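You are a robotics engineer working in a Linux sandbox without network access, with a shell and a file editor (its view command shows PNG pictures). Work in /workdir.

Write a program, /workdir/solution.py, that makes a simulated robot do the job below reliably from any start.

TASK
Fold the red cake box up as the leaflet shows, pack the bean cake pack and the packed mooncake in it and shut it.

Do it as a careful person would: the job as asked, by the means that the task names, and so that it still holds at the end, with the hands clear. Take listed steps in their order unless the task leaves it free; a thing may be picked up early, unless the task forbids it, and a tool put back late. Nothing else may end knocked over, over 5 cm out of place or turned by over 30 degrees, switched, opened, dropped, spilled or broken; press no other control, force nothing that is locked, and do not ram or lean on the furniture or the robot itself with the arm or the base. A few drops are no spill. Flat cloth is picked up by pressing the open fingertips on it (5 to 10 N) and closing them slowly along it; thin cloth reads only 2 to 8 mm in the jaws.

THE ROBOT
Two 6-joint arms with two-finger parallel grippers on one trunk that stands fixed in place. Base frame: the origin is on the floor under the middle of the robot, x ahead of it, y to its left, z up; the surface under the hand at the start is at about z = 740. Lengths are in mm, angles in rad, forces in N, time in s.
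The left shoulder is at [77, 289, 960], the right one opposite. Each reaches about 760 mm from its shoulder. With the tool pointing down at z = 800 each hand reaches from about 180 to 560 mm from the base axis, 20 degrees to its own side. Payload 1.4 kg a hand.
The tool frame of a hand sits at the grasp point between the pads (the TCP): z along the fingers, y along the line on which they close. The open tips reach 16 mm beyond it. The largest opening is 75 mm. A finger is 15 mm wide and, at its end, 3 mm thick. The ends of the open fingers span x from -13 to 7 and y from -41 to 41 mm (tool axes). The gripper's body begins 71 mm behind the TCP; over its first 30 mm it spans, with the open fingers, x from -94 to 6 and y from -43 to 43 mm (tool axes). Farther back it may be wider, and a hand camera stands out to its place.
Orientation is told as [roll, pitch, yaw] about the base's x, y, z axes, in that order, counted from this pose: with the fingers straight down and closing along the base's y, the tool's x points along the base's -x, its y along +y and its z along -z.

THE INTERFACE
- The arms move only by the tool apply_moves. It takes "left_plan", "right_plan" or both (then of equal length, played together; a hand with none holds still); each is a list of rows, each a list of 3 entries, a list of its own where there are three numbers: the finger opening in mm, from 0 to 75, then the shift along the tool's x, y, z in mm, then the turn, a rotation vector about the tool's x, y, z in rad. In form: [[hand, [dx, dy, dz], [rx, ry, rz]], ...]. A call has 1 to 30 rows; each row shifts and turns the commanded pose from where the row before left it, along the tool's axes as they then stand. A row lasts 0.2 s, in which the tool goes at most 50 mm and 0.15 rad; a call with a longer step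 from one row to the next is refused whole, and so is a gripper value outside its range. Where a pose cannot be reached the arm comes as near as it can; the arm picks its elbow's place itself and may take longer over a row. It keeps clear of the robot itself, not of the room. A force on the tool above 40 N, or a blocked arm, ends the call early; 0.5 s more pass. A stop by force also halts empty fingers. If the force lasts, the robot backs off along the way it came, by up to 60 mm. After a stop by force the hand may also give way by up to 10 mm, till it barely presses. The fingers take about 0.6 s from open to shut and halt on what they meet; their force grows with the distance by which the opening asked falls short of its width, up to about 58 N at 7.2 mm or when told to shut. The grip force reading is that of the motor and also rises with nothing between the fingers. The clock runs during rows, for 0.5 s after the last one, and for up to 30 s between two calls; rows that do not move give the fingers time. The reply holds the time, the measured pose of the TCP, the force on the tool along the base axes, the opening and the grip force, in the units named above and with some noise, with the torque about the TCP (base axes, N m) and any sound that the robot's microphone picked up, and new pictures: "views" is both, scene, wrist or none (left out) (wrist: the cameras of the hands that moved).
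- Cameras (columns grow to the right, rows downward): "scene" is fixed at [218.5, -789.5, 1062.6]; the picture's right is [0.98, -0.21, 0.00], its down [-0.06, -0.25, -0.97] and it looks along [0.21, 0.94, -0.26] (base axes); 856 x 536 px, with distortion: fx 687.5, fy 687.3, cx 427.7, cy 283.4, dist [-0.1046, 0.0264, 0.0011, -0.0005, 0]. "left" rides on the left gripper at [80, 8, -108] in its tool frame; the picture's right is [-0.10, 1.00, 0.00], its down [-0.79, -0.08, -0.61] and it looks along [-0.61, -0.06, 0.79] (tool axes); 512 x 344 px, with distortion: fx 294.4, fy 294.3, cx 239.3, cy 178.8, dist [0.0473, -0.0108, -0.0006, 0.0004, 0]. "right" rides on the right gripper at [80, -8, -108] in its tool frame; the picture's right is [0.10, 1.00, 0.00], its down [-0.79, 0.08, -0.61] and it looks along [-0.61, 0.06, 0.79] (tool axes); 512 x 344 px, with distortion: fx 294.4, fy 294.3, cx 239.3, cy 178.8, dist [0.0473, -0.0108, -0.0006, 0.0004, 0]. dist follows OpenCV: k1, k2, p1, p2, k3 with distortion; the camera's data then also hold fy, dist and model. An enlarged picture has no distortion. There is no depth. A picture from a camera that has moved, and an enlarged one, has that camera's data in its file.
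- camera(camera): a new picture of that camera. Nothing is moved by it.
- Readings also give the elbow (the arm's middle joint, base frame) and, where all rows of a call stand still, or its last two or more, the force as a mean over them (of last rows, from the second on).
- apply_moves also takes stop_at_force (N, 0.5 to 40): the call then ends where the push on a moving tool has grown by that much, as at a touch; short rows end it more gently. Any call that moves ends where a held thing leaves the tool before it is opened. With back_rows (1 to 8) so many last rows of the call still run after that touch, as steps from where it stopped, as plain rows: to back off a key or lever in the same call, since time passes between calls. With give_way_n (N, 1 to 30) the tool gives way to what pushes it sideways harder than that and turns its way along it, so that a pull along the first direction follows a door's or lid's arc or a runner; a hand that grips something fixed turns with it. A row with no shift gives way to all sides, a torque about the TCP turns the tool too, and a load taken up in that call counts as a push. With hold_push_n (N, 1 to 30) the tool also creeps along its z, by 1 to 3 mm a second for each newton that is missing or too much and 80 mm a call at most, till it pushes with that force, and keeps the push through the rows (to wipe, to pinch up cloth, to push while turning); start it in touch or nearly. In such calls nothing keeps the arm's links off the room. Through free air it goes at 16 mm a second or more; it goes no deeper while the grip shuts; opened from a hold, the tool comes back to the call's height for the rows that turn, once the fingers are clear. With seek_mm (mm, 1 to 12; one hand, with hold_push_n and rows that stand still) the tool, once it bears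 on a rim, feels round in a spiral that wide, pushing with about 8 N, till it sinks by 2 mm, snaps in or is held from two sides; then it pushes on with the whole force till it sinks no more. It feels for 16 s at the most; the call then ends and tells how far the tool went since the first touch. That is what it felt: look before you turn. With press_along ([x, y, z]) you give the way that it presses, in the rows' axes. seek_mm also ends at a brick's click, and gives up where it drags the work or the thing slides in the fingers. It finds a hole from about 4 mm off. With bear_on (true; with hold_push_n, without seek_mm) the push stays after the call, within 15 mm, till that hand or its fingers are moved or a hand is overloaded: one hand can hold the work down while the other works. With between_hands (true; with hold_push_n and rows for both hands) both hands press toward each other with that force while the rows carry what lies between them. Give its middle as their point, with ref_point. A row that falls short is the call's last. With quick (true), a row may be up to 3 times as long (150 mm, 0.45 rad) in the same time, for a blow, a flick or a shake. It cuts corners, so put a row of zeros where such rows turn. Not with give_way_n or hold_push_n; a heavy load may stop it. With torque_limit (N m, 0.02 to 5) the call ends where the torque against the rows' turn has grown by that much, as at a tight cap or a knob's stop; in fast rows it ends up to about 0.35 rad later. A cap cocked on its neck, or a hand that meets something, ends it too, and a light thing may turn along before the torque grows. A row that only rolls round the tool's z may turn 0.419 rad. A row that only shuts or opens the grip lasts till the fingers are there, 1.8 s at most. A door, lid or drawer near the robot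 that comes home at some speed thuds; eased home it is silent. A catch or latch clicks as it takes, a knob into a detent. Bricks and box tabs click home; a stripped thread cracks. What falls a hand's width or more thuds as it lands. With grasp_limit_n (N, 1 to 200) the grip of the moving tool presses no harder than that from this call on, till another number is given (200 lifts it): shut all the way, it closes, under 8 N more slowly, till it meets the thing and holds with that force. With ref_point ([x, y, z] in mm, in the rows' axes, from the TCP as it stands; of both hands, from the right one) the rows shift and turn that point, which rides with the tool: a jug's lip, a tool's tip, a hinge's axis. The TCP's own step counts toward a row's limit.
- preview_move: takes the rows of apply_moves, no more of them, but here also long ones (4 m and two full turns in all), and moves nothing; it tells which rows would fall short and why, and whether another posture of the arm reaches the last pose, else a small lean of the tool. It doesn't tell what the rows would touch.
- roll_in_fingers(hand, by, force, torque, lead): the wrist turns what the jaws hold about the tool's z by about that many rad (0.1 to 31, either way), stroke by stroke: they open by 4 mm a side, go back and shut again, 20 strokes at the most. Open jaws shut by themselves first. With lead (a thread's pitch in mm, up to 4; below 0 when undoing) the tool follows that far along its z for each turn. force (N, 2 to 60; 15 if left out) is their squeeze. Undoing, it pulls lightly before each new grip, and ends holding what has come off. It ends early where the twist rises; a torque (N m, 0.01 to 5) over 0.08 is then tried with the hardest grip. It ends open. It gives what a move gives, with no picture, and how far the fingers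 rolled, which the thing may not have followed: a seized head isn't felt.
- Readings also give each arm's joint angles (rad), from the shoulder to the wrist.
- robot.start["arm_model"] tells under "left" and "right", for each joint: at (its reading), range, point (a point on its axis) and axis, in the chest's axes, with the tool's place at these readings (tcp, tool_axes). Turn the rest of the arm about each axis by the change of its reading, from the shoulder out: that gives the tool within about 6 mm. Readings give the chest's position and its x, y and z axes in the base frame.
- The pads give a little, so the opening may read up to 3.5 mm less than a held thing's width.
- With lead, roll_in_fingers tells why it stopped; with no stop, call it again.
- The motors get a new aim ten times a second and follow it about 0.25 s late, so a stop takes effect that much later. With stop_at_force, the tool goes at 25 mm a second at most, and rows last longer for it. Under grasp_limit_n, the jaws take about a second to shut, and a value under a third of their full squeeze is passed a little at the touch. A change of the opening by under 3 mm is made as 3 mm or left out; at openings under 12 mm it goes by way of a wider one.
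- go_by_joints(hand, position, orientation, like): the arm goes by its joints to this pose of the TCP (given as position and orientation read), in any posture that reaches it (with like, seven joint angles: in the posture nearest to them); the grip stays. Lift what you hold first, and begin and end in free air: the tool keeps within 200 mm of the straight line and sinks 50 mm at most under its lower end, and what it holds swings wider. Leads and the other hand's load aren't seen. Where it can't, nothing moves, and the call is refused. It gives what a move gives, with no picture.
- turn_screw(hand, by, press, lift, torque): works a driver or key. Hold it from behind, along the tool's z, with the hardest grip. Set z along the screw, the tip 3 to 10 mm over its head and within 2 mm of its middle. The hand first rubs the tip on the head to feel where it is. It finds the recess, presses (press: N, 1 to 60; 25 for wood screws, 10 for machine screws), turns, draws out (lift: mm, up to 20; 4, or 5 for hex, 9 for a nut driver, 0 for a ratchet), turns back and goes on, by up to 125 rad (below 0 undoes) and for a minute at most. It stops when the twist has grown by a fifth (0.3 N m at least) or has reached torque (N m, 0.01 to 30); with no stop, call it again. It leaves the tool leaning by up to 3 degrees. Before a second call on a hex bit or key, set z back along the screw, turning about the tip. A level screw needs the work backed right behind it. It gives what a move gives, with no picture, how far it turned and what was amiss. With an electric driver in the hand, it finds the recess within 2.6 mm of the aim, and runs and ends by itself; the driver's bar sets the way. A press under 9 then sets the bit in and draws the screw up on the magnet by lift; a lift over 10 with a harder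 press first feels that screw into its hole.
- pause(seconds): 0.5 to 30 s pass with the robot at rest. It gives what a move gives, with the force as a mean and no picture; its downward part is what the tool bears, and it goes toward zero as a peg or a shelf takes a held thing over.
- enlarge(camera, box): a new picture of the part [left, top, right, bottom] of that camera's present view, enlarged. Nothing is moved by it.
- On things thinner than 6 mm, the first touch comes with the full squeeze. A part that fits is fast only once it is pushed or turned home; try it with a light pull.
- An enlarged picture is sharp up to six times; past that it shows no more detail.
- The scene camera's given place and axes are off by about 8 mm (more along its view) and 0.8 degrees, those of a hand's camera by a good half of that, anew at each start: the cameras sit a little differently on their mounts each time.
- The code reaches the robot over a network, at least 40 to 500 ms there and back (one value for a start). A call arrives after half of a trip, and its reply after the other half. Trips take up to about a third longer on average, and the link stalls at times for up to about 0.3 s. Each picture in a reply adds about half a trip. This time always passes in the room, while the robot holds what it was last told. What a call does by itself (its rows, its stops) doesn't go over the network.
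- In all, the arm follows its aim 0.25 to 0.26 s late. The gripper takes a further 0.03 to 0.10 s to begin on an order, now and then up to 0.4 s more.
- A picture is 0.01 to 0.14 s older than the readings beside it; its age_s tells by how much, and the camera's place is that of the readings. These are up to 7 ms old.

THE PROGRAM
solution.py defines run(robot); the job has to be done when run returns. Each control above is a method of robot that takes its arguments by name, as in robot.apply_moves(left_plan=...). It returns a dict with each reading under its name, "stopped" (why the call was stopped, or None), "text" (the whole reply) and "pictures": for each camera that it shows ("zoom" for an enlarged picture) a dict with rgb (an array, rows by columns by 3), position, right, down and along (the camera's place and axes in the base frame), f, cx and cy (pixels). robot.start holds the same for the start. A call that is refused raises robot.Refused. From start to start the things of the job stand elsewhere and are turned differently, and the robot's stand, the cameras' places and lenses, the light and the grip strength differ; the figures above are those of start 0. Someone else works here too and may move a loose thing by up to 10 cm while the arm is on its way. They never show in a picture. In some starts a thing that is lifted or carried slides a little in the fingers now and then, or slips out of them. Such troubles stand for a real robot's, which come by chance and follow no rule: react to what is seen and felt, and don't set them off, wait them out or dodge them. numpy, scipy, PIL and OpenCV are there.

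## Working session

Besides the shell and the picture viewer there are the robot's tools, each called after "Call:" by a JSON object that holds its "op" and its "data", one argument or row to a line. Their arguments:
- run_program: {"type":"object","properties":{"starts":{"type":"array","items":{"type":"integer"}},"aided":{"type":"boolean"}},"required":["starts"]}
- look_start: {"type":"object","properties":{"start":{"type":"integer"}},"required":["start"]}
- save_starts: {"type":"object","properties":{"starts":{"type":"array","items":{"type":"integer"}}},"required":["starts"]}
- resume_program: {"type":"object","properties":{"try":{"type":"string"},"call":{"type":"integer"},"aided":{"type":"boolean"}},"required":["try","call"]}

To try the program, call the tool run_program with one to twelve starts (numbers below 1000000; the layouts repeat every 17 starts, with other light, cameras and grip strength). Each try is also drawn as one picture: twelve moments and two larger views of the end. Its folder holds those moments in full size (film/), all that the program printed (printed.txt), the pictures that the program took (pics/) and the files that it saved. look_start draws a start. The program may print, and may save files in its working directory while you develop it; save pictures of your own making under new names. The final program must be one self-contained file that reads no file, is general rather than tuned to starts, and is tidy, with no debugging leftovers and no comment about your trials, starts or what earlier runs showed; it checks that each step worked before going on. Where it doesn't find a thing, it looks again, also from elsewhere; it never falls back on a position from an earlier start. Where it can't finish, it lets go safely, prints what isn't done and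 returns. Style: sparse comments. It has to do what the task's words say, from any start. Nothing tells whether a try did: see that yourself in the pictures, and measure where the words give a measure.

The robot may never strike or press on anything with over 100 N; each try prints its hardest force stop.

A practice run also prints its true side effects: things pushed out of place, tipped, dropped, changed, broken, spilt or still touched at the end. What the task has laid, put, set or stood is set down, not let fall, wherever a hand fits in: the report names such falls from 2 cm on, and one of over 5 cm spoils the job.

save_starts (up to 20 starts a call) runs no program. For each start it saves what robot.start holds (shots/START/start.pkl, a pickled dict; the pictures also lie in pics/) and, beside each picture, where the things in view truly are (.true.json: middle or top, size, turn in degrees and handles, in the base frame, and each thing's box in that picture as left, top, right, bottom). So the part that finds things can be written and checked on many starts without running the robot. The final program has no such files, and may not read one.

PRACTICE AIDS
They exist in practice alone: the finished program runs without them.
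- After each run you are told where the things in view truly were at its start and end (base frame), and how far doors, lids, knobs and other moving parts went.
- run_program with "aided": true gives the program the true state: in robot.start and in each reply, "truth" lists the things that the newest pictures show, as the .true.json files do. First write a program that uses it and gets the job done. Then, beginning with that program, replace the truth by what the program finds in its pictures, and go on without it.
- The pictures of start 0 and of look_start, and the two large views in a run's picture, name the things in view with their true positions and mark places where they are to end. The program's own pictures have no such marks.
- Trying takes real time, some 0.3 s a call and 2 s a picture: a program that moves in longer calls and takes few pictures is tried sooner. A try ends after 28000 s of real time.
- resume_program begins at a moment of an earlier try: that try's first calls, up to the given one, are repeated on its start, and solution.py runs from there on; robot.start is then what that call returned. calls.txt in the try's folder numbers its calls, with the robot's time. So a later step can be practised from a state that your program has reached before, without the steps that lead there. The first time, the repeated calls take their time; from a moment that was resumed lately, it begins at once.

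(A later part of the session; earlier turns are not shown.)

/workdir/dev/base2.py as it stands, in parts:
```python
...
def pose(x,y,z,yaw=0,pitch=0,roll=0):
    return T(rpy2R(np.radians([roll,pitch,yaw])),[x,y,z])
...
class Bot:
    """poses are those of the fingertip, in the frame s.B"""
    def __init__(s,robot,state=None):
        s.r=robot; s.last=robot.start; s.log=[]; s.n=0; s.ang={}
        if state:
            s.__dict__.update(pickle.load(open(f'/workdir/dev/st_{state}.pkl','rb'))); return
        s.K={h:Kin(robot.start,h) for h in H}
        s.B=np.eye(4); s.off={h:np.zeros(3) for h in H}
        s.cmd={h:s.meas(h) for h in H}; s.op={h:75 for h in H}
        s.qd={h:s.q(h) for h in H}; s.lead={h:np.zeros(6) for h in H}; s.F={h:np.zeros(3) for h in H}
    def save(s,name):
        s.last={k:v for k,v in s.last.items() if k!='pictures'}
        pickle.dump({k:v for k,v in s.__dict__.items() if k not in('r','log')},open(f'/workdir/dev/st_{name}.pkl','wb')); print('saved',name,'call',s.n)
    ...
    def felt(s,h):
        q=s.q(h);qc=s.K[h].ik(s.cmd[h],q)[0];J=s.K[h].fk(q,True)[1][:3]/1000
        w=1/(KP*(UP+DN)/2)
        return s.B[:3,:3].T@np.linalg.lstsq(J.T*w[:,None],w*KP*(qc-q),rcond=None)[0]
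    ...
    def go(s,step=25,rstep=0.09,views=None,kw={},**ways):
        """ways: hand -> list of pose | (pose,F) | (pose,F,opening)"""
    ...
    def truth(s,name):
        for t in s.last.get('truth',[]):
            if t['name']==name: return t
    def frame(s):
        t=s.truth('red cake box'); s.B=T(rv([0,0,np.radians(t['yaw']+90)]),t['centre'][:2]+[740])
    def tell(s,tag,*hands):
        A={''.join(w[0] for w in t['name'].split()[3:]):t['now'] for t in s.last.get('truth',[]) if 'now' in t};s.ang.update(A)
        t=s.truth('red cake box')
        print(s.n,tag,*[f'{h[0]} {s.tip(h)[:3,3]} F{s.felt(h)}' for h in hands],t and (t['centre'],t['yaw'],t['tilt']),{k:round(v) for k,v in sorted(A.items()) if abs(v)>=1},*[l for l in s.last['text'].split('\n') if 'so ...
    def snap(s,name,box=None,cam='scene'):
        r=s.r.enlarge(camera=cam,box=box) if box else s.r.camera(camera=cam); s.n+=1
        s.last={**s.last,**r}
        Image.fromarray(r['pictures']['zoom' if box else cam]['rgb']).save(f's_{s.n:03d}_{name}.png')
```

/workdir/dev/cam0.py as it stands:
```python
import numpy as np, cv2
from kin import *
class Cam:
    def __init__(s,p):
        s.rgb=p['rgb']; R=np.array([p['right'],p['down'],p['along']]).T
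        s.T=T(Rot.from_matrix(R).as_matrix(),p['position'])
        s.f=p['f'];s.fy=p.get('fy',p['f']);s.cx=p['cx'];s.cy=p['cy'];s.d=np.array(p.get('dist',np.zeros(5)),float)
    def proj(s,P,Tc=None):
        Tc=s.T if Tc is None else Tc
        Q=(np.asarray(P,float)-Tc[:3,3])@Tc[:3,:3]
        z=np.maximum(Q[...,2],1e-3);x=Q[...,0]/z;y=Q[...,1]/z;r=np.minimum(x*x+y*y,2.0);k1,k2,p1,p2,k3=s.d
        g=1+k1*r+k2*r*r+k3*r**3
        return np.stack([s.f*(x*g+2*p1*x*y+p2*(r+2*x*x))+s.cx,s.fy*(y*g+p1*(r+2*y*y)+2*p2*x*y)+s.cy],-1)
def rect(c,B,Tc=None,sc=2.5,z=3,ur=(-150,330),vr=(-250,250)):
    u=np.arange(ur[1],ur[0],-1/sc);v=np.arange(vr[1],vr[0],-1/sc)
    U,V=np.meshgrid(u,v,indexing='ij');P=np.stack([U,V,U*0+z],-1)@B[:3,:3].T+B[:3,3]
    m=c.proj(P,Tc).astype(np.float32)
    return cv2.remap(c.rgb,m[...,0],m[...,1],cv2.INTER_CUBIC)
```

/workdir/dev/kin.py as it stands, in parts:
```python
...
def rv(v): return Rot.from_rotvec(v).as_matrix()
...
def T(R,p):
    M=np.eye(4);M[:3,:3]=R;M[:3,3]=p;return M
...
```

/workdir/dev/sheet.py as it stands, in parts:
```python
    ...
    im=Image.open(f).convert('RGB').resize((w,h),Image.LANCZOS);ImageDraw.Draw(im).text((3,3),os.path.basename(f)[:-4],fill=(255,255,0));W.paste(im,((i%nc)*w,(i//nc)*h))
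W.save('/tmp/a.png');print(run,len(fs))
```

Call:
{"op": "run_program", "data": {
  "starts": [0],
  "aided": true
}}

```text
start 0: the program ran to its end; ended at 14 s after 31 calls; force stops 0; side effects: none; picture: runs/013_start0/film.png
truly, at the start (base frame, mm): red cake box middle [356.0, 134.0, 741.0], turned -89.0 degrees; bean cake pack middle [359.0, -225.0, 750.0], turned 109.0 degrees; red cake box inside top [360.0, 134.0, 743.0], turned -89.0 degrees; packed mooncake middle [267.0, -178.0, 751.0], turned 124.0 degrees; red cake box front wall middle [261.0, 132.0, 741.0], turned to 0.0 degrees (shut 90.0, open 0.0); red cake box right outer wall middle [359.0, 11.0, 741.0], turned to 0.0 degrees (shut 90.0, open 0.0); red cake box right front ear middle [264.0, 19.0, 741.0], turned to -0.0 degrees (shut 90.0, open 0.0); red cake box right wall top middle [360.0, -26.0, 741.0], turned to 0.0 degrees (shut 90.0, open 0.0); red cake box back wall middle [452.0, 136.0, 741.0], turned to -0.0 degrees (shut 90.0, open 0.0); red cake box left front ear middle [260.0, 244.0, 741.0], turned to -0.0 degrees (shut 90.0, open 0.0); red cake box right back ear middle [453.0, 23.0, 741.0], turned to 0.0 degrees (shut 90.0, open 0.0); red cake box left outer wall middle [354.0, 256.0, 741.0], turned to 0.0 degrees (shut 90.0, open 0.0); red cake box right inner wall middle [360.0, -63.0, 741.0], turned to 0.0 degrees (shut 90.0, open 0.0); red cake box left wall top middle [353.0, 294.0, 741.0], turned to 0.0 degrees (shut 90.0, open 0.0); red cake box left back ear middle [448.0, 248.0, 741.0], turned to 0.0 degrees (shut 90.0, open 0.0); red cake box lid middle [546.0, 138.0, 741.0], turned to -0.0 degrees (shut 90.0, open 0.0)
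truly, at the end (base frame, mm): red cake box middle [356.0, 134.0, 741.0], turned -89.0 degrees; bean cake pack middle [359.0, -225.0, 750.0], turned 109.0 degrees; red cake box inside top [360.0, 134.0, 743.0], turned -89.0 degrees; packed mooncake middle [267.0, -178.0, 751.0], turned 124.0 degrees; red cake box front wall middle [261.0, 132.0, 741.0], turned to 0.0 degrees (shut 90.0, open 0.0); red cake box right outer wall middle [359.0, 11.0, 741.0], turned to 0.0 degrees (shut 90.0, open 0.0); red cake box right front ear middle [264.0, 19.0, 741.0], turned to -0.0 degrees (shut 90.0, open 0.0); red cake box back wall middle [452.0, 136.0, 741.0], turned to -0.0 degrees (shut 90.0, open 0.0); red cake box right wall top middle [360.0, -26.0, 741.0], turned to 0.0 degrees (shut 90.0, open 0.0); red cake box right back ear middle [453.0, 23.0, 741.0], turned to 0.0 degrees (shut 90.0, open 0.0); red cake box left outer wall middle [354.0, 256.0, 741.0], turned to 0.0 degrees (shut 90.0, open 0.0); red cake box left front ear middle [260.0, 244.0, 741.0], turned to -0.0 degrees (shut 90.0, open 0.0); red cake box right inner wall middle [360.0, -63.0, 741.0], turned to 0.0 degrees (shut 90.0, open 0.0); red cake box left back ear middle [448.0, 248.0, 741.0], turned to 0.0 degrees (shut 90.0, open 0.0); red cake box left wall top middle [353.0, 294.0, 741.0], turned to 0.0 degrees (shut 90.0, open 0.0); red cake box lid middle [546.0, 138.0, 741.0], turned to -0.0 degrees (shut 90.0, open 0.0)
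truly, parts that move: red cake box front wall turns from 90 (shut) to 0 (open) degrees: 0 at the start, 0 to 0 on the way, 0 at the end; red cake box right outer wall turns from 90 (shut) to 0 (open) degrees: 0 at the start, 0 to 0 on the way, 0 at the end; red cake box right front ear turns from 90 (shut) to 0 (open) degrees: -0 at the start, -0 to -0 on the way, -0 at the end; red cake box right wall top turns from 90 (shut) to 0 (open) degrees: 0 at the start, 0 to 0 on the way, 0 at the end; red cake box back wall turns from 90 (shut) to 0 (open) degrees: -0 at the start, -0 to -0 on the way, -0 at the end; red cake box left front ear turns from 90 (shut) to 0 (open) degrees: -0 at the start, -0 to -0 on the way, -0 at the end; red cake box right back ear turns from 90 (shut) to 0 (open) degrees: 0 at the start, 0 to 0 on the way, 0 at the end; red cake box left outer wall turns from 90 (shut) to 0 (open) degrees: 0 at the start, 0 to 0 on the way, 0 at the end
ld fall short: row 10, 11, 12, 13, 14, 15, 16, 17, 18, 19, 20, 21, 22, 23, 24, 25, 26, 27, 28, 29 (row 10: the arm would meet the robot's
200 742 (-90, 0, 0) 202 left hand would fall short: row 17, 18, 19, 20, 21, 22, 23, 24, 25, 26, 27, 28, 29 (row 17: the arm would meet the robot's body; short by 5.0 mm and 0
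200 742 (-90, 0, 20) 234 left hand would fall short: row 13, 14, 15, 16, 17, 18, 19, 20, 21, 22, 23, 24, 25, 26, 27, 28, 29 (row 13: the arm would meet the robot's body; short
200 742 (-45, -20, 0) 258 left hand would fall short: row 10, 11, 12, 13, 14, 15, 16, 17, 18, 19, 20, 21, 22, 23, 24, 25, 26, 27, 28, 29 (row 10: the arm would meet the robot's
80 800 (0, 0, 0) 162 left hand would fall short: row 22, 23, 24, 25, 26, 27, 28, 29 (row 22: the arm would meet the robot's body; short by 11.0 mm and 0.0 rad; no clear po
80 800 (0, -22, 0) 186 left hand would fall short: row 19, 20, 21, 22, 23, 24, 25, 26, 27, 28, 29 (row 19: the arm would meet the robot's body; short by 9.0 mm and 0.0 rad; 
80 800 (0, 0, -30) 162 left hand would fall short: row 22, 23, 24, 25, 26, 27, 28, 29 (row 22: the arm would meet the robot's body; short by 10.0 mm and 0.0 rad; no clear po
80 800 (-90, 0, 0) 178 left hand would fall short: row 20, 21, 22, 23, 24, 25, 26, 27, 28, 29 (row 20: the arm would meet the robot's body; short by 4.0 mm and 0.0 rad; no c
80 800 (-90, 0, 20) 202 left hand would fall short: row 17, 18, 19, 20, 21, 22, 23, 24, 25, 26, 27, 28, 29 (row 17: the arm would meet the robot's body; short by 8.0 mm and 0
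80 800 (-45, -20, 0) 194 left hand would fall short: row 18, 19, 20, 21, 22, 23, 24, 25, 26, 27, 28, 29 (row 18: the arm would meet the robot's body; short by 5.0 mm and 0.0 r
80 860 (0, 0, 0) None every row is in reach
80 860 (0, -22, 0) 162 left hand would fall short: row 22, 23, 24, 25, 26, 27, 28, 29 (row 22: the arm would meet the robot's body; short by 8.0 mm and 0.0 rad; no clear pos
80 860 (0, 0, -30) 138 left hand would fall short: row 25, 26 (row 25: the arm would meet the robot's body; short by 4.0 mm and 0.0 rad; no clear posture reaches the last po
80 860 (-90, 0, 0) None every row is in reach
80 860 (-90, 0, 20) 154 left hand would fall short: row 23, 24, 25, 26, 27, 28 (row 23: the arm would meet the robot's body; short by 8.0 mm and 0.0 rad; no clear posture rea
80 860 (-45, -20, 0) 162 left hand would fall short: row 22, 23, 24, 25, 26, 27, 28, 29 (row 22: the arm would meet the robot's body; short by 8.0 mm and 0.0 rad; no clear pos
```

```bash
cd /workdir; head -3 runs/013_start0/printed.txt | cut -c1-600; grep -E '^[0-9]+ [0-9]+ \(' runs/013_start0/printed.txt | sed 's/left hand would.*//'
```

```text
left hand would fall short: row 22, 23, 24, 25, 26, 27, 28, 29 (row 22: the arm would meet the robot's body; short by 9.0 mm and 0.0 rad; no clear posture reaches the last pose from here)
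0 742 (0, 0, 0) 162 left hand would fall short: row 22, 23, 24, 25, 26, 27, 28, 29 (row 22: the arm would meet the robot's body; short by 9.0 mm and 0.0 rad; no clear pos
0 742 (0, -22, 0) 306 left hand would fall short: row 4, 5, 6, 7, 8, 9, 10, 11, 12, 13, 14, 15, 16, 17, 18, 19, 20, 21, 22, 23, 24, 25, 26, 27, 28, 29 (row 4: the arm would
0 742 (0, 0, 0) 162 
0 742 (0, -22, 0) 306 
0 742 (0, 0, -30) 258 
0 742 (-90, 0, 0) 202 
0 742 (-90, 0, 20) 234 
0 742 (-45, -20, 0) 258 
80 742 (0, 0, 0) 162 
80 742 (0, -22, 0) 306 
80 742 (0, 0, -30) 258 
80 742 (-90, 0, 0) 202 
80 742 (-90, 0, 20) 234 
80 742 (-45, -20, 0) 258 
200 742 (0, 0, 0) 186 
200 742 (0, -22, 0) 306 
200 742 (0, 0, -30) 258 
200 742 (-90, 0, 0) 202 
200 742 (-90, 0, 20) 234 
200 742 (-45, -20, 0) 258 
80 800 (0, 0, 0) 162 
80 800 (0, -22, 0) 186 
80 800 (0, 0, -30) 162 
80 800 (-90, 0, 0) 178 
80 800 (-90, 0, 20) 202 
80 800 (-45, -20, 0) 194 
80 860 (0, 0, 0) None every row is in reach
80 860 (0, -22, 0) 162 
80 860 (0, 0, -30) 138 
80 860 (-90, 0, 0) None every row is in reach
80 860 (-90, 0, 20) 154 
80 860 (-45, -20, 0) 162 
```

```bash
cd /workdir
cat > /tmp/top.py <<'E'
import sys; sys.path.insert(0,'/workdir/dev')
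import pickle
from cam0 import *
from PIL import Image
ims=[]
sc=0.36
for s in range(17):
    st=pickle.load(open(f'shots/{s}/start.pkl','rb'))
    xs=np.arange(950,50,-1/sc);ys=np.arange(600,-500,-1/sc)
    X,Y=np.meshgrid(xs,ys,indexing='ij');P=np.stack([X,Y,X*0+740],-1)
    out=np.zeros(X.shape+(3,),np.uint8)
    for n in ('scene','right','left'):
        c=Cam(st['pictures'][n]);m=c.proj(P).astype(np.float32)
        z=((P-c.T[:3,3])@c.T[:3,2])
        im=cv2.remap(c.rgb,m[...,0],m[...,1],cv2.INTER_LINEAR)
        ok=(z>10)&(m[...,0]>0)&(m[...,1]>0)&(m[...,0]<c.rgb.shape[1]-1)&(m[...,1]<c.rgb.shape[0]-1)
        if n!='scene': ok&=(im.max(2)>75)&(m[...,1]<300)
        out[ok]=im[ok]
    for x in range(100,950,100):
        for y in range(-400,600,100): cv2.circle(out,(int((600-y)*sc),int((950-x)*sc)),2 if y==0 else 1,(255,255,0) if x in(300,700) else (255,255,255),-1)
    cv2.putText(out,str(s),(4,18),0,.6,(0,255,0),2)
    ims.append(out)
while len(ims)%4: ims.append(ims[0]*0)
Image.fromarray(np.vstack([np.hstack(ims[i:i+4]) for i in range(0,len(ims),4)])).save('/tmp/a.png')
E
python3 /tmp/top.py
```

```text
(no output)
```

View /tmp/a.png

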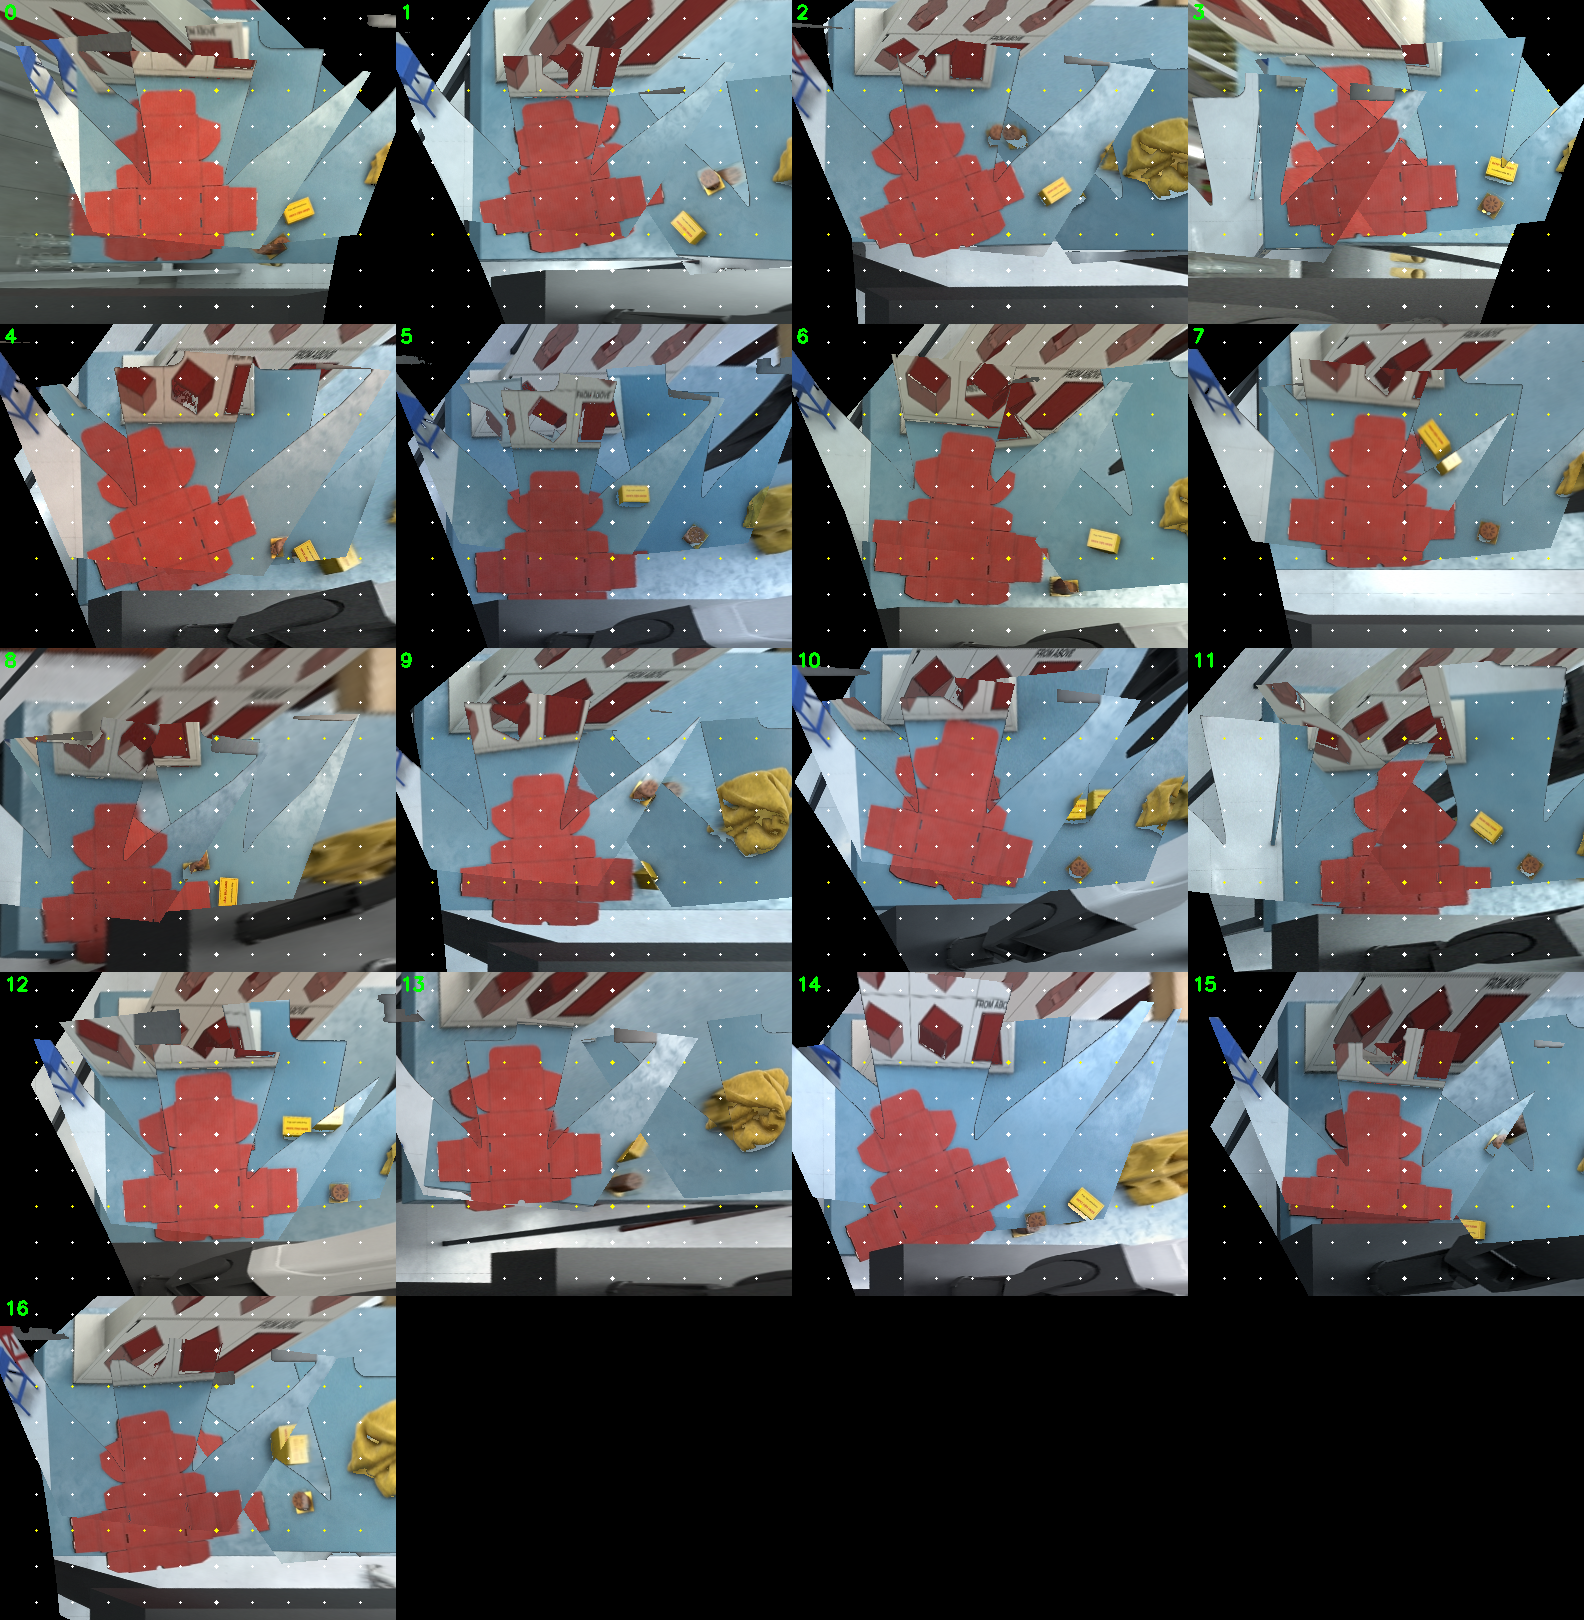

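```bash
cd /workdir; cat > solution.py <<'E'
import sys; sys.path.insert(0,'/workdir/dev')
from base2 import *
ZB=[250,200,570,400]
def run(robot):
    b=Bot(robot); b.frame(); h='left'; V=35; L=68
    def at(r,z,lean=0): return pose(-61.5-r,V,z,-90,0,lean)
    def arc(a,R,lean,off=0,d=0):
        a=np.radians(a);l=np.radians(lean)
        return at(R*np.cos(a)+off*np.sin(a)-d*np.sin(l),1.5+R*np.sin(a)-off*np.cos(a)-d*np.cos(l),lean)
    def fw(tag):
        t=b.truth('red cake box front wall');c=b.truth('red cake box');print(tag,t and t['now'],c and c['tilt'],b.felt(h),end=' | ')
    b.go(right=(pose(45,-60,40,0,0,25),None,0),left=(at(85,40),None,0))
    b.go(right=[pose(45,-60,3,0,0,25),(None,[0,0,-12])],left=at(84,3),step=10,views='scene')
    for top in (12,25,45):
        F=lambda a,f=3: [f*np.cos(np.radians(a)),0,-f*np.sin(np.radians(a))+.3]
        b.go(left=[(at(82,0),[0,0,-2]),(at(71,0),[1.5,0,-2]),(None,[3.5,0,-2])],step=4)
        b.go(left=[(arc(a,71,0,0,1.5),F(a)) for a in range(0,top+1,4)],step=3); fw(f'up{top}')
        b.go(left=[at(84,71*np.sin(np.radians(top))),at(84,3)]); fw('rest'); print()
    def path(a0,a1):
        A=np.linspace(a0,a1,int(abs(a1-a0)/10)+2);o=[]
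        for a in A:
            lean=np.clip((a-20)*.5,0,25)
            o.append(arc(a,L,lean,4.5,15) if a<90-lean else arc(a,L-15,lean,4.5))
        return o
    for top,hold in ((90,0),(90,15),(130,0),(160,0),(178,0),(178,15)):
        b.go(left=path(15,top),step=10); fw(f'top{top}')
        if hold: b.last=robot.pause(seconds=hold); b.n+=1
        b.go(left=path(top,30)); b.go(left=at(84,10)); fw('rest'); print()
    b.snap('a',ZB)
    b.go(left=[at(60,90,15),at(-25,90,15)])
    for lo in (60,30,5,-0):
        b.go(left=[arc(a,58,0,-4.5) for a in np.linspace(125,lo,10)]); fw(f'rev{lo}')
        b.go(left=[arc(a,58,0,-8) for a in np.linspace(lo,125,8)]); fw('rest'); print()
    b.go(left=at(0,120),right=[None,pose(45,-60,90,0,0,25)])
E
```

```text
(no output)
```

Call:
{"op": "run_program", "data": {
  "starts": [0],
  "aided": true
}}

```text
start 0: the program crashed; ended at 4 s after 1 calls; force stops 0; side effects: none; picture: runs/014_start0/film.png
truly, at the start (base frame, mm): red cake box middle [356.0, 134.0, 741.0], turned -89.0 degrees; bean cake pack middle [359.0, -225.0, 750.0], turned 109.0 degrees; red cake box inside top [360.0, 134.0, 743.0], turned -89.0 degrees; packed mooncake middle [267.0, -178.0, 751.0], turned 124.0 degrees; red cake box front wall middle [261.0, 132.0, 741.0], turned to 0.0 degrees (shut 90.0, open 0.0); red cake box right outer wall middle [359.0, 11.0, 741.0], turned to 0.0 degrees (shut 90.0, open 0.0); red cake box right front ear middle [264.0, 19.0, 741.0], turned to -0.0 degrees (shut 90.0, open 0.0); red cake box right wall top middle [360.0, -26.0, 741.0], turned to 0.0 degrees (shut 90.0, open 0.0); red cake box back wall middle [452.0, 136.0, 741.0], turned to -0.0 degrees (shut 90.0, open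 0.0); red cake box left front ear middle [260.0, 244.0, 741.0], turned to -0.0 degrees (shut 90.0, open 0.0); red cake box right back ear middle [453.0, 23.0, 741.0], turned to 0.0 degrees (shut 90.0, open 0.0); red cake box left outer wall middle [354.0, 256.0, 741.0], turned to 0.0 degrees (shut 90.0, open 0.0); red cake box right inner wall middle [360.0, -63.0, 741.0], turned to 0.0 degrees (shut 90.0, open 0.0); red cake box left wall top middle [353.0, 294.0, 741.0], turned to 0.0 degrees (shut 90.0, open 0.0); red cake box left back ear middle [448.0, 248.0, 741.0], turned to 0.0 degrees (shut 90.0, open 0.0); red cake box lid middle [546.0, 138.0, 741.0], turned to -0.0 degrees (shut 90.0, open 0.0)
truly, at the end (base frame, mm): red cake box middle [356.0, 134.0, 741.0], turned -89.0 degrees; bean cake pack middle [359.0, -225.0, 750.0], turned 109.0 degrees; red cake box inside top [360.0, 134.0, 743.0], turned -89.0 degrees; packed mooncake middle [267.0, -178.0, 751.0], turned 124.0 degrees; red cake box right outer wall middle [359.0, 11.0, 741.0], turned to 0.0 degrees (shut 90.0, open 0.0); red cake box front wall middle [261.0, 132.0, 741.0], turned to 0.0 degrees (shut 90.0, open 0.0); red cake box right back ear middle [453.0, 23.0, 741.0], turned to 0.0 degrees (shut 90.0, open 0.0); red cake box right wall top middle [360.0, -26.0, 741.0], turned to 0.0 degrees (shut 90.0, open 0.0); red cake box left front ear middle [260.0, 244.0, 741.0], turned to -0.0 degrees (shut 90.0, open 0.0); red cake box back wall middle [452.0, 136.0, 741.0], turned to -0.0 degrees (shut 90.0, open 0.0); red cake box right inner wall middle [360.0, -63.0, 741.0], turned to 0.0 degrees (shut 90.0, open 0.0); red cake box right front ear middle [264.0, 19.0, 741.0], turned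 to -0.0 degrees (shut 90.0, open 0.0); red cake box right lid wing middle [548.0, 35.0, 741.0], turned to 0.0 degrees (shut 90.0, open 0.0); red cake box left outer wall middle [354.0, 256.0, 741.0], turned to 0.0 degrees (shut 90.0, open 0.0); red cake box lid middle [546.0, 138.0, 741.0], turned to -0.0 degrees (shut 90.0, open 0.0); red cake box left wall top middle [353.0, 294.0, 741.0], turned to 0.0 degrees (shut 90.0, open 0.0)
truly, parts that move: red cake box front wall turns from 90 (shut) to 0 (open) degrees: 0 at the start, 0 to 0 on the way, 0 at the end; red cake box right outer wall turns from 90 (shut) to 0 (open) degrees: 0 at the start, 0 to 0 on the way, 0 at the end; red cake box right front ear turns from 90 (shut) to 0 (open) degrees: -0 at the start, -0 to -0 on the way, -0 at the end; red cake box right wall top turns from 90 (shut) to 0 (open) degrees: 0 at the start, 0 to 0 on the way, 0 at the end; red cake box back wall turns from 90 (shut) to 0 (open) degrees: -0 at the start, -0 to -0 on the way, -0 at the end; red cake box left front ear turns from 90 (shut) to 0 (open) degrees: -0 at the start, -0 to -0 on the way, -0 at the end; red cake box right back ear turns from 90 (shut) to 0 (open) degrees: 0 at the start, 0 to 0 on the way, 0 at the end; red cake box left outer wall turns from 90 (shut) to 0 (open) degrees: 0 at the start, 0 to 0 on the way, 0 at the end
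Traceback (most recent call last):
  File "solution.py", line 12, in run
    b.go(right=(pose(45,-60,40,0,0,25),None,0),left=(at(85,40),None,0))
    ~~~~^^^^^^^^^^^^^^^^^^^^^^^^^^^^^^^^^^^^^^^^^^^^^^^^^^^^^^^^^^^^^^^
  File "/workdir/dev/base2.py", line 80, in go
    return s.run(paths,views,**kw)
           ~~~~~^^^^^^^^^^^^^^^^^^
  File "/workdir/dev/base2.py", line 59, in run
    if bad: raise Short(bad)
            ^^^^^^^^^^^^^^^^
base2.Short: ["left hand out of reach, approached as far as the arm can: row 17 (row 17: the arm would meet the robot's body; short by 12.0 mm and 0.087 rad)"]
```

```bash
cd /workdir; cat > dev/steps.py <<'E'
from base2 import *
ZB=[250,200,570,400]
def drag(b,h,X,Y,yaw=0,u0=20,F=6):
    b.go(**{h:[(pose(u0,0,40),None,70),pose(u0,0,3),(None,[0,0,-F])]},step=20)
    Bn=T(rv([0,0,np.radians(yaw)]),[X,Y,740]);M=np.linalg.inv(b.B)@Bn@pose(u0,0,3)
    d=M[:3,3]-[u0,0,3];d=d/max(np.linalg.norm(d),1)*F*.4
    b.go(**{h:[(None,d+[0,0,-F]),(M,d+[0,0,-F]),(None,[0,0,-F]),None]},step=12)
    M[2,3]=40;b.go(**{h:M},views='scene');b.frame();b.tell('drag',h)
E
python3 - <<'E'
s=open('solution.py').read()
s=s.replace("from base2 import *\nZB=[250,200,570,400]","from steps import *")
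s=s.replace("    b.go(right=(pose(45,-60,40","    drag(b,'left',390,100); b.save('d0')\n    b.go(left=(at(85,60),None,0))\n    b.go(right=(pose(45,-60,40")
open('solution.py','w').write(s)
E
```

```text
(no output)
```

Call:
{"op": "run_program", "data": {
  "starts": [0],
  "aided": true
}}

```text
start 0: the program ran to its end; ended at 159 s after 46 calls; force stops 0; side effects: none; picture: runs/015_start0/film.png
truly, at the start (base frame, mm): red cake box middle [356.0, 134.0, 741.0], turned -89.0 degrees; bean cake pack middle [359.0, -225.0, 750.0], turned 109.0 degrees; red cake box inside top [360.0, 134.0, 743.0], turned -89.0 degrees; packed mooncake middle [267.0, -178.0, 751.0], turned 124.0 degrees; red cake box front wall middle [261.0, 132.0, 741.0], turned to 0.0 degrees (shut 90.0, open 0.0); red cake box right outer wall middle [359.0, 11.0, 741.0], turned to 0.0 degrees (shut 90.0, open 0.0); red cake box right front ear middle [264.0, 19.0, 741.0], turned to -0.0 degrees (shut 90.0, open 0.0); red cake box right wall top middle [360.0, -26.0, 741.0], turned to 0.0 degrees (shut 90.0, open 0.0); red cake box back wall middle [452.0, 136.0, 741.0], turned to -0.0 degrees (shut 90.0, open 0.0); red cake box left front ear middle [260.0, 244.0, 741.0], turned to -0.0 degrees (shut 90.0, open 0.0); red cake box right back ear middle [453.0, 23.0, 741.0], turned to 0.0 degrees (shut 90.0, open 0.0); red cake box left outer wall middle [354.0, 256.0, 741.0], turned to 0.0 degrees (shut 90.0, open 0.0); red cake box right inner wall middle [360.0, -63.0, 741.0], turned to 0.0 degrees (shut 90.0, open 0.0); red cake box left wall top middle [353.0, 294.0, 741.0], turned to 0.0 degrees (shut 90.0, open 0.0); red cake box left back ear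 middle [448.0, 248.0, 741.0], turned to 0.0 degrees (shut 90.0, open 0.0); red cake box lid middle [546.0, 138.0, 741.0], turned to -0.0 degrees (shut 90.0, open 0.0)
truly, at the end (base frame, mm): red cake box middle [381.0, 112.0, 741.0], turned -88.0 degrees; bean cake pack middle [359.0, -225.0, 750.0], turned 109.0 degrees; red cake box inside top [385.0, 112.0, 743.0], turned -88.0 degrees; packed mooncake middle [267.0, -178.0, 751.0], turned 124.0 degrees; red cake box right back ear middle [479.0, 2.0, 742.0], turned to 0.0 degrees (shut 90.0, open 0.0); red cake box right outer wall middle [385.0, -11.0, 742.0], turned to 0.0 degrees (shut 90.0, open 0.0); red cake box back wall middle [477.0, 115.0, 741.0], turned to -0.0 degrees (shut 90.0, open 0.0); red cake box right wall top middle [387.0, -48.0, 742.0], turned to -0.0 degrees (shut 90.0, open 0.0); red cake box front wall middle [286.0, 108.0, 742.0], turned to 0.8 degrees (shut 90.0, open 0.0); red cake box left front ear middle [284.0, 221.0, 742.0], turned to -0.0 degrees (shut 90.0, open 0.0); red cake box left outer wall middle [377.0, 234.0, 742.0], turned to 0.0 degrees (shut 90.0, open 0.0); red cake box right inner wall middle [388.0, -85.0, 742.0], turned to -0.0 degrees (shut 90.0, open 0.0); red cake box right front ear middle [291.0, -4.0, 742.0], turned to -0.0 degrees (shut 90.0, open 0.0); red cake box right lid wing middle [575.0, 15.0, 742.0], turned to 0.0 degrees (shut 90.0, open 0.0); red cake box left wall top middle [376.0, 271.0, 742.0], turned to 0.0 degrees (shut 90.0, open 0.0); red cake box lid middle [571.0, 118.0, 741.0], turned to -0.0 degrees (shut 90.0, open 0.0)
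truly, parts that move: red cake box front wall turns from 90 (shut) to 0 (open) degrees: 0 at the start, 0 to 1.3 on the way, 0.8 at the end; red cake box right outer wall turns from 90 (shut) to 0 (open) degrees: 0 at the start, 0 to 0 on the way, 0 at the end; red cake box right front ear turns from 90 (shut) to 0 (open) degrees: -0 at the start, -0 to -0 on the way, -0 at the end; red cake box right wall top turns from 90 (shut) to 0 (open) degrees: 0 at the start, 0 to 0 on the way, -0 at the end; red cake box back wall turns from 90 (shut) to 0 (open) degrees: -0 at the start, -0 to -0 on the way, -0 at the end; red cake box left front ear turns from 90 (shut) to 0 (open) degrees: -0 at the start, -0 to -0 on the way, -0 at the end; red cake box right back ear turns from 90 (shut) to 0 (open) degrees: 0 at the start, 0 to 0 on the way, 0 at the end; red cake box left outer wall turns from 90 (shut) to 0 (open) degrees: 0 at the start, 0 to 0 on the way, 0 at the end
3 drag l [ 29.  -11.   38.1] F[0.4 0.3 3.3] ([379.0, 110.0, 741.0], -87.0, 0) {}
saved d0 call 3
up12 0.4 0 [ 1.2 -0.2  1.8] | rest 0.4 0 [-0.1  0.1 -2.9] | 
up25 0.6 0 [0.2 0.  2.4] | rest 0.6 0 [-0.1  0.2 -2.7] | 
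up45 0.4 0 [-0.1 -0.2  2.5] | rest 0.4 0 [ 0.1  0.3 -5.5] | 
top90 0.4 0 [ 1.1  0.3 -2.3] | rest 0.4 0 [-0.5  0.1 -2.3] | 
top90 1.0 0 [-0.5 -0.3  0.3] | rest 1.0 0 [-0.7 -0.  -1. ] | 
top130 1.3 0 [ 0.7 -0.2 -1.3] | rest 1.3 0 [-0.7 -0.1  0.4] | 
top160 1.3 0 [ 1.4 -0.2 -2.3] | rest 1.3 0 [-1.  -0.1 -0.1] | 
top178 1.3 0 [-0.4 -0.5  0.5] | rest 1.3 0 [-1.  -0.  -0.8] | 
top178 1.3 0 [ 0.9 -0.3 -1.6] | rest 1.3 0 [-1.  -0.   0.1] | 
rev60 1.3 0 [-0.4 -1.   1.9] | rest 1.3 0 [ 0.2 -0.4  0.2] | 
rev30 1.3 0 [-0.6 -0.5  0.5] | rest 1.3 0 [ 0.  -0.4  1. ] | 
rev5 1.3 0 [-0.4 -0.4 -0.2] | rest 1.3 0 [ 0.2 -0.3  0.4] | 
rev0 0.8 0 [-0.2 -0.2 -0.2] | rest 0.8 0 [ 0.  -0.4  0.8] |
```

```bash
cd /workdir; ls runs/015_start0/film; head -20 runs/015_start0/calls.txt | cut -c1-200
```

```text
00_0s.png
01_8s.png
02_19s.png
03_30s.png
04_45s.png
05_69s.png
06_88s.png
07_99s.png
08_110s.png
09_134s.png
10_150s.png
11_159s.png
1 3.5 s apply_moves
2 6.8 s apply_moves
3 8.1 s apply_moves
4 12.5 s apply_moves
5 15.9 s apply_moves
6 18.8 s apply_moves
7 20.8 s apply_moves
8 23.3 s apply_moves
9 24.7 s apply_moves
10 26.6 s apply_moves
11 30.2 s apply_moves
12 31.9 s apply_moves
13 33.8 s apply_moves
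14 39.5 s apply_moves
15 41.1 s apply_moves
16 45.2 s apply_moves
17 47.6 s apply_moves
18 48.9 s apply_moves
19 53.0 s apply_moves
20 68.8 s pause
```

View /workdir/runs/015_start0/film.png

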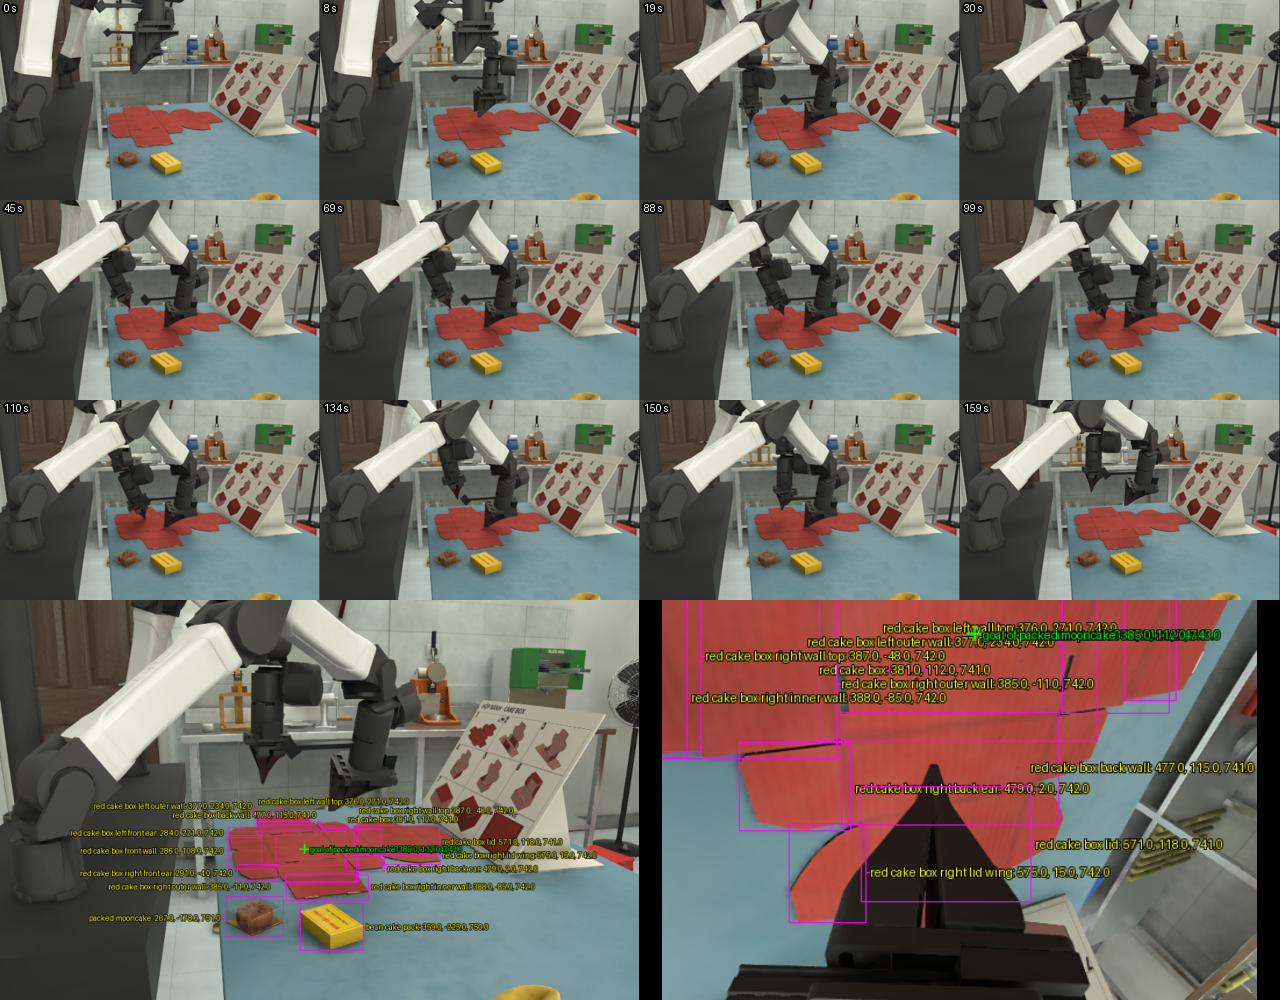

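```bash
cd /workdir; cat > solution.py <<'E'
import sys; sys.path.insert(0,'/workdir/dev')
from steps import *
def run(robot):
    b=Bot(robot,'d0'); h='left'; V=35; L=68; OP=30; LE=15
    def at(r,z,lean=LE): return pose(-61.5-r,V,z,-90,0,lean)@T(np.eye(3),[0,OP/2,0])
    def arc(a,R,lean,off=0,d=0):
        a=np.radians(a);l=np.radians(lean)
        return at(R*np.cos(a)+off*np.sin(a)-d*np.sin(l),1.5+R*np.sin(a)-off*np.cos(a)-d*np.cos(l),lean)
    def fw(tag):
        t=b.truth('red cake box front wall');c=b.truth('red cake box');p=(b.tip(h)@T(np.eye(3),[0,-OP/2,0]))[:3,3];print(tag,t and t['now'],c and c['tilt'],np.array([-61.5-p[0],p[2]]),b.felt(h)[::2],end=' | ')
    b.go(left=(at(85,60),None,OP))
    b.go(right=(pose(45,-60,40,0,0,25),None,0))
    b.go(right=[pose(45,-60,3,0,0,25),(None,[0,0,-12])],left=at(82,3),step=10,views='scene')
    for top in (12,25,45):
        F=lambda a,f=3: [f*np.cos(np.radians(a)),0,-f*np.sin(np.radians(a))+.3]
        b.go(left=[(at(80,0),[0,0,-2.5]),(at(68,0),[2,0,-2.5]),(None,[4.5,0,-2.5])],step=4); fw('edge')
        b.go(left=[(arc(a,68,LE,0,1),F(a)) for a in range(0,top+1,4)],step=3); fw(f'up{top}')
        b.go(left=[at(82,68*np.sin(np.radians(top))+3),at(82,3)]); fw('rest'); print()
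    if b.truth('red cake box front wall')['now']<8: return
    def path(a0,a1):
        A=np.linspace(a0,a1,int(abs(a1-a0)/10)+2);o=[]
        for a in A:
            lean=np.clip((a-20)*.5,LE,25)
            o.append(arc(a,L,lean,1.5,15) if a<90-lean else arc(a,L-15,lean,1.5))
        return o
    for top,hold in ((90,0),(90,15),(130,0),(160,0),(178,0),(178,15)):
        b.go(left=path(15,top),step=10); fw(f'top{top}')
        if hold: b.last=robot.pause(seconds=hold); b.n+=1
        b.go(left=path(top,max(30,top*.55-5))+[at(20,95),at(84,60),at(84,10)]); fw('rest'); print()
    b.snap('a',ZB); OP=0
    b.go(left=[at(80,90,15),(at(-25,90,15),None,0)])
    for lo in (60,30,5,-0):
        b.go(left=[arc(a,58,0,-4.5) for a in np.linspace(125,lo,10)]); fw(f'rev{lo}')
        b.go(left=[arc(a,58,0,-8) for a in np.linspace(lo,125,8)]); fw('rest'); print()
    b.go(left=at(0,120),right=[None,pose(45,-60,90,0,0,25)])
E
```

```text
(no output)
```

Call:
{"op": "resume_program", "data": {
  "try": "015_start0",
  "call": 3,
  "aided": true
}}

```text
start 0: the program ran to its end; ended at 43 s after 12 calls; force stops 0; side effects: gift is still touched; picture: runs/016_start0/film.png
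truly, at the start (base frame, mm): red cake box middle [356.0, 134.0, 741.0], turned -89.0 degrees; bean cake pack middle [359.0, -225.0, 750.0], turned 109.0 degrees; red cake box inside top [360.0, 134.0, 743.0], turned -89.0 degrees; packed mooncake middle [267.0, -178.0, 751.0], turned 124.0 degrees; red cake box front wall middle [261.0, 132.0, 741.0], turned to 0.0 degrees (shut 90.0, open 0.0); red cake box right outer wall middle [359.0, 11.0, 741.0], turned to 0.0 degrees (shut 90.0, open 0.0); red cake box right front ear middle [264.0, 19.0, 741.0], turned to -0.0 degrees (shut 90.0, open 0.0); red cake box right wall top middle [360.0, -26.0, 741.0], turned to 0.0 degrees (shut 90.0, open 0.0); red cake box back wall middle [452.0, 136.0, 741.0], turned to -0.0 degrees (shut 90.0, open 0.0); red cake box left front ear middle [260.0, 244.0, 741.0], turned to -0.0 degrees (shut 90.0, open 0.0); red cake box right back ear middle [453.0, 23.0, 741.0], turned to 0.0 degrees (shut 90.0, open 0.0); red cake box left outer wall middle [354.0, 256.0, 741.0], turned to 0.0 degrees (shut 90.0, open 0.0); red cake box right inner wall middle [360.0, -63.0, 741.0], turned to 0.0 degrees (shut 90.0, open 0.0); red cake box left wall top middle [353.0, 294.0, 741.0], turned to 0.0 degrees (shut 90.0, open 0.0); red cake box left back ear middle [448.0, 248.0, 741.0], turned to 0.0 degrees (shut 90.0, open 0.0); red cake box lid middle [546.0, 138.0, 741.0], turned to -0.0 degrees (shut 90.0, open 0.0)
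truly, at the end (base frame, mm): red cake box middle [381.0, 111.0, 742.0], turned -88.0 degrees; bean cake pack middle [359.0, -225.0, 750.0], turned 109.0 degrees; red cake box inside top [385.0, 111.0, 743.0], turned -88.0 degrees; packed mooncake middle [267.0, -178.0, 751.0], turned 124.0 degrees; red cake box front wall middle [286.0, 108.0, 742.0], turned to -0.0 degrees (shut 90.0, open 0.0); red cake box right back ear middle [479.0, 2.0, 742.0], turned to 0.0 degrees (shut 90.0, open 0.0); red cake box right outer wall middle [385.0, -11.0, 742.0], turned to 0.0 degrees (shut 90.0, open 0.0); red cake box left front ear middle [282.0, 220.0, 742.0], turned to 0.0 degrees (shut 90.0, open 0.0); red cake box back wall middle [476.0, 115.0, 741.0], turned to 0.0 degrees (shut 90.0, open 0.0); red cake box right wall top middle [387.0, -49.0, 742.0], turned to -0.0 degrees (shut 90.0, open 0.0); red cake box right inner wall middle [388.0, -85.0, 742.0], turned to -0.0 degrees (shut 90.0, open 0.0); red cake box right front ear middle [291.0, -5.0, 742.0], turned to 0.0 degrees (shut 90.0, open 0.0); red cake box right lid wing middle [574.0, 16.0, 742.0], turned to 0.0 degrees (shut 90.0, open 0.0); red cake box left outer wall middle [376.0, 233.0, 742.0], turned to 0.0 degrees (shut 90.0, open 0.0); red cake box lid middle [570.0, 118.0, 741.0], turned to -0.0 degrees (shut 90.0, open 0.0); red cake box left wall top middle [375.0, 271.0, 742.0], turned to -0.0 degrees (shut 90.0, open 0.0)
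truly, parts that move: red cake box front wall turns from 90 (shut) to 0 (open) degrees: 0 at the start, 0 to 0 on the way, -0 at the end; red cake box right outer wall turns from 90 (shut) to 0 (open) degrees: 0 at the start, 0 to 0 on the way, 0 at the end; red cake box right front ear turns from 90 (shut) to 0 (open) degrees: -0 at the start, -0 to -0 on the way, 0 at the end; red cake box right wall top turns from 90 (shut) to 0 (open) degrees: 0 at the start, 0 to 0 on the way, -0 at the end; red cake box back wall turns from 90 (shut) to 0 (open) degrees: -0 at the start, -0 to -0 on the way, 0 at the end; red cake box left front ear turns from 90 (shut) to 0 (open) degrees: -0 at the start, -0 to -0 on the way, 0 at the end; red cake box right back ear turns from 90 (shut) to 0 (open) degrees: 0 at the start, 0 to 0 on the way, 0 at the end; red cake box left outer wall turns from 90 (shut) to 0 (open) degrees: 0 at the start, 0 to 0 on the way, 0 at the end
edge 0.0 0 [79.4  2.7] [  9.4 -10.1] | up12 -0.0 0 [53.6 19.1] [-0.6  3.7] | rest -0.0 0 [81.1  4. ] [ 0.7 -2.4] | 
edge -0.0 0 [77.3  2.7] [  9.3 -11.2] | up25 -0.0 0 [50.1 30.8] [-0.2  1.3] | rest -0.0 0 [82.6  3.2] [ 1.  -3.2] | 
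edge -0.0 0 [78.9  2.6] [  9.9 -12.1] | up45 -0.0 0 [40.9 47.9] [-0.5  0.7] | rest -0.0 0 [83.   3.1] [ 1.2 -3.1] |
```

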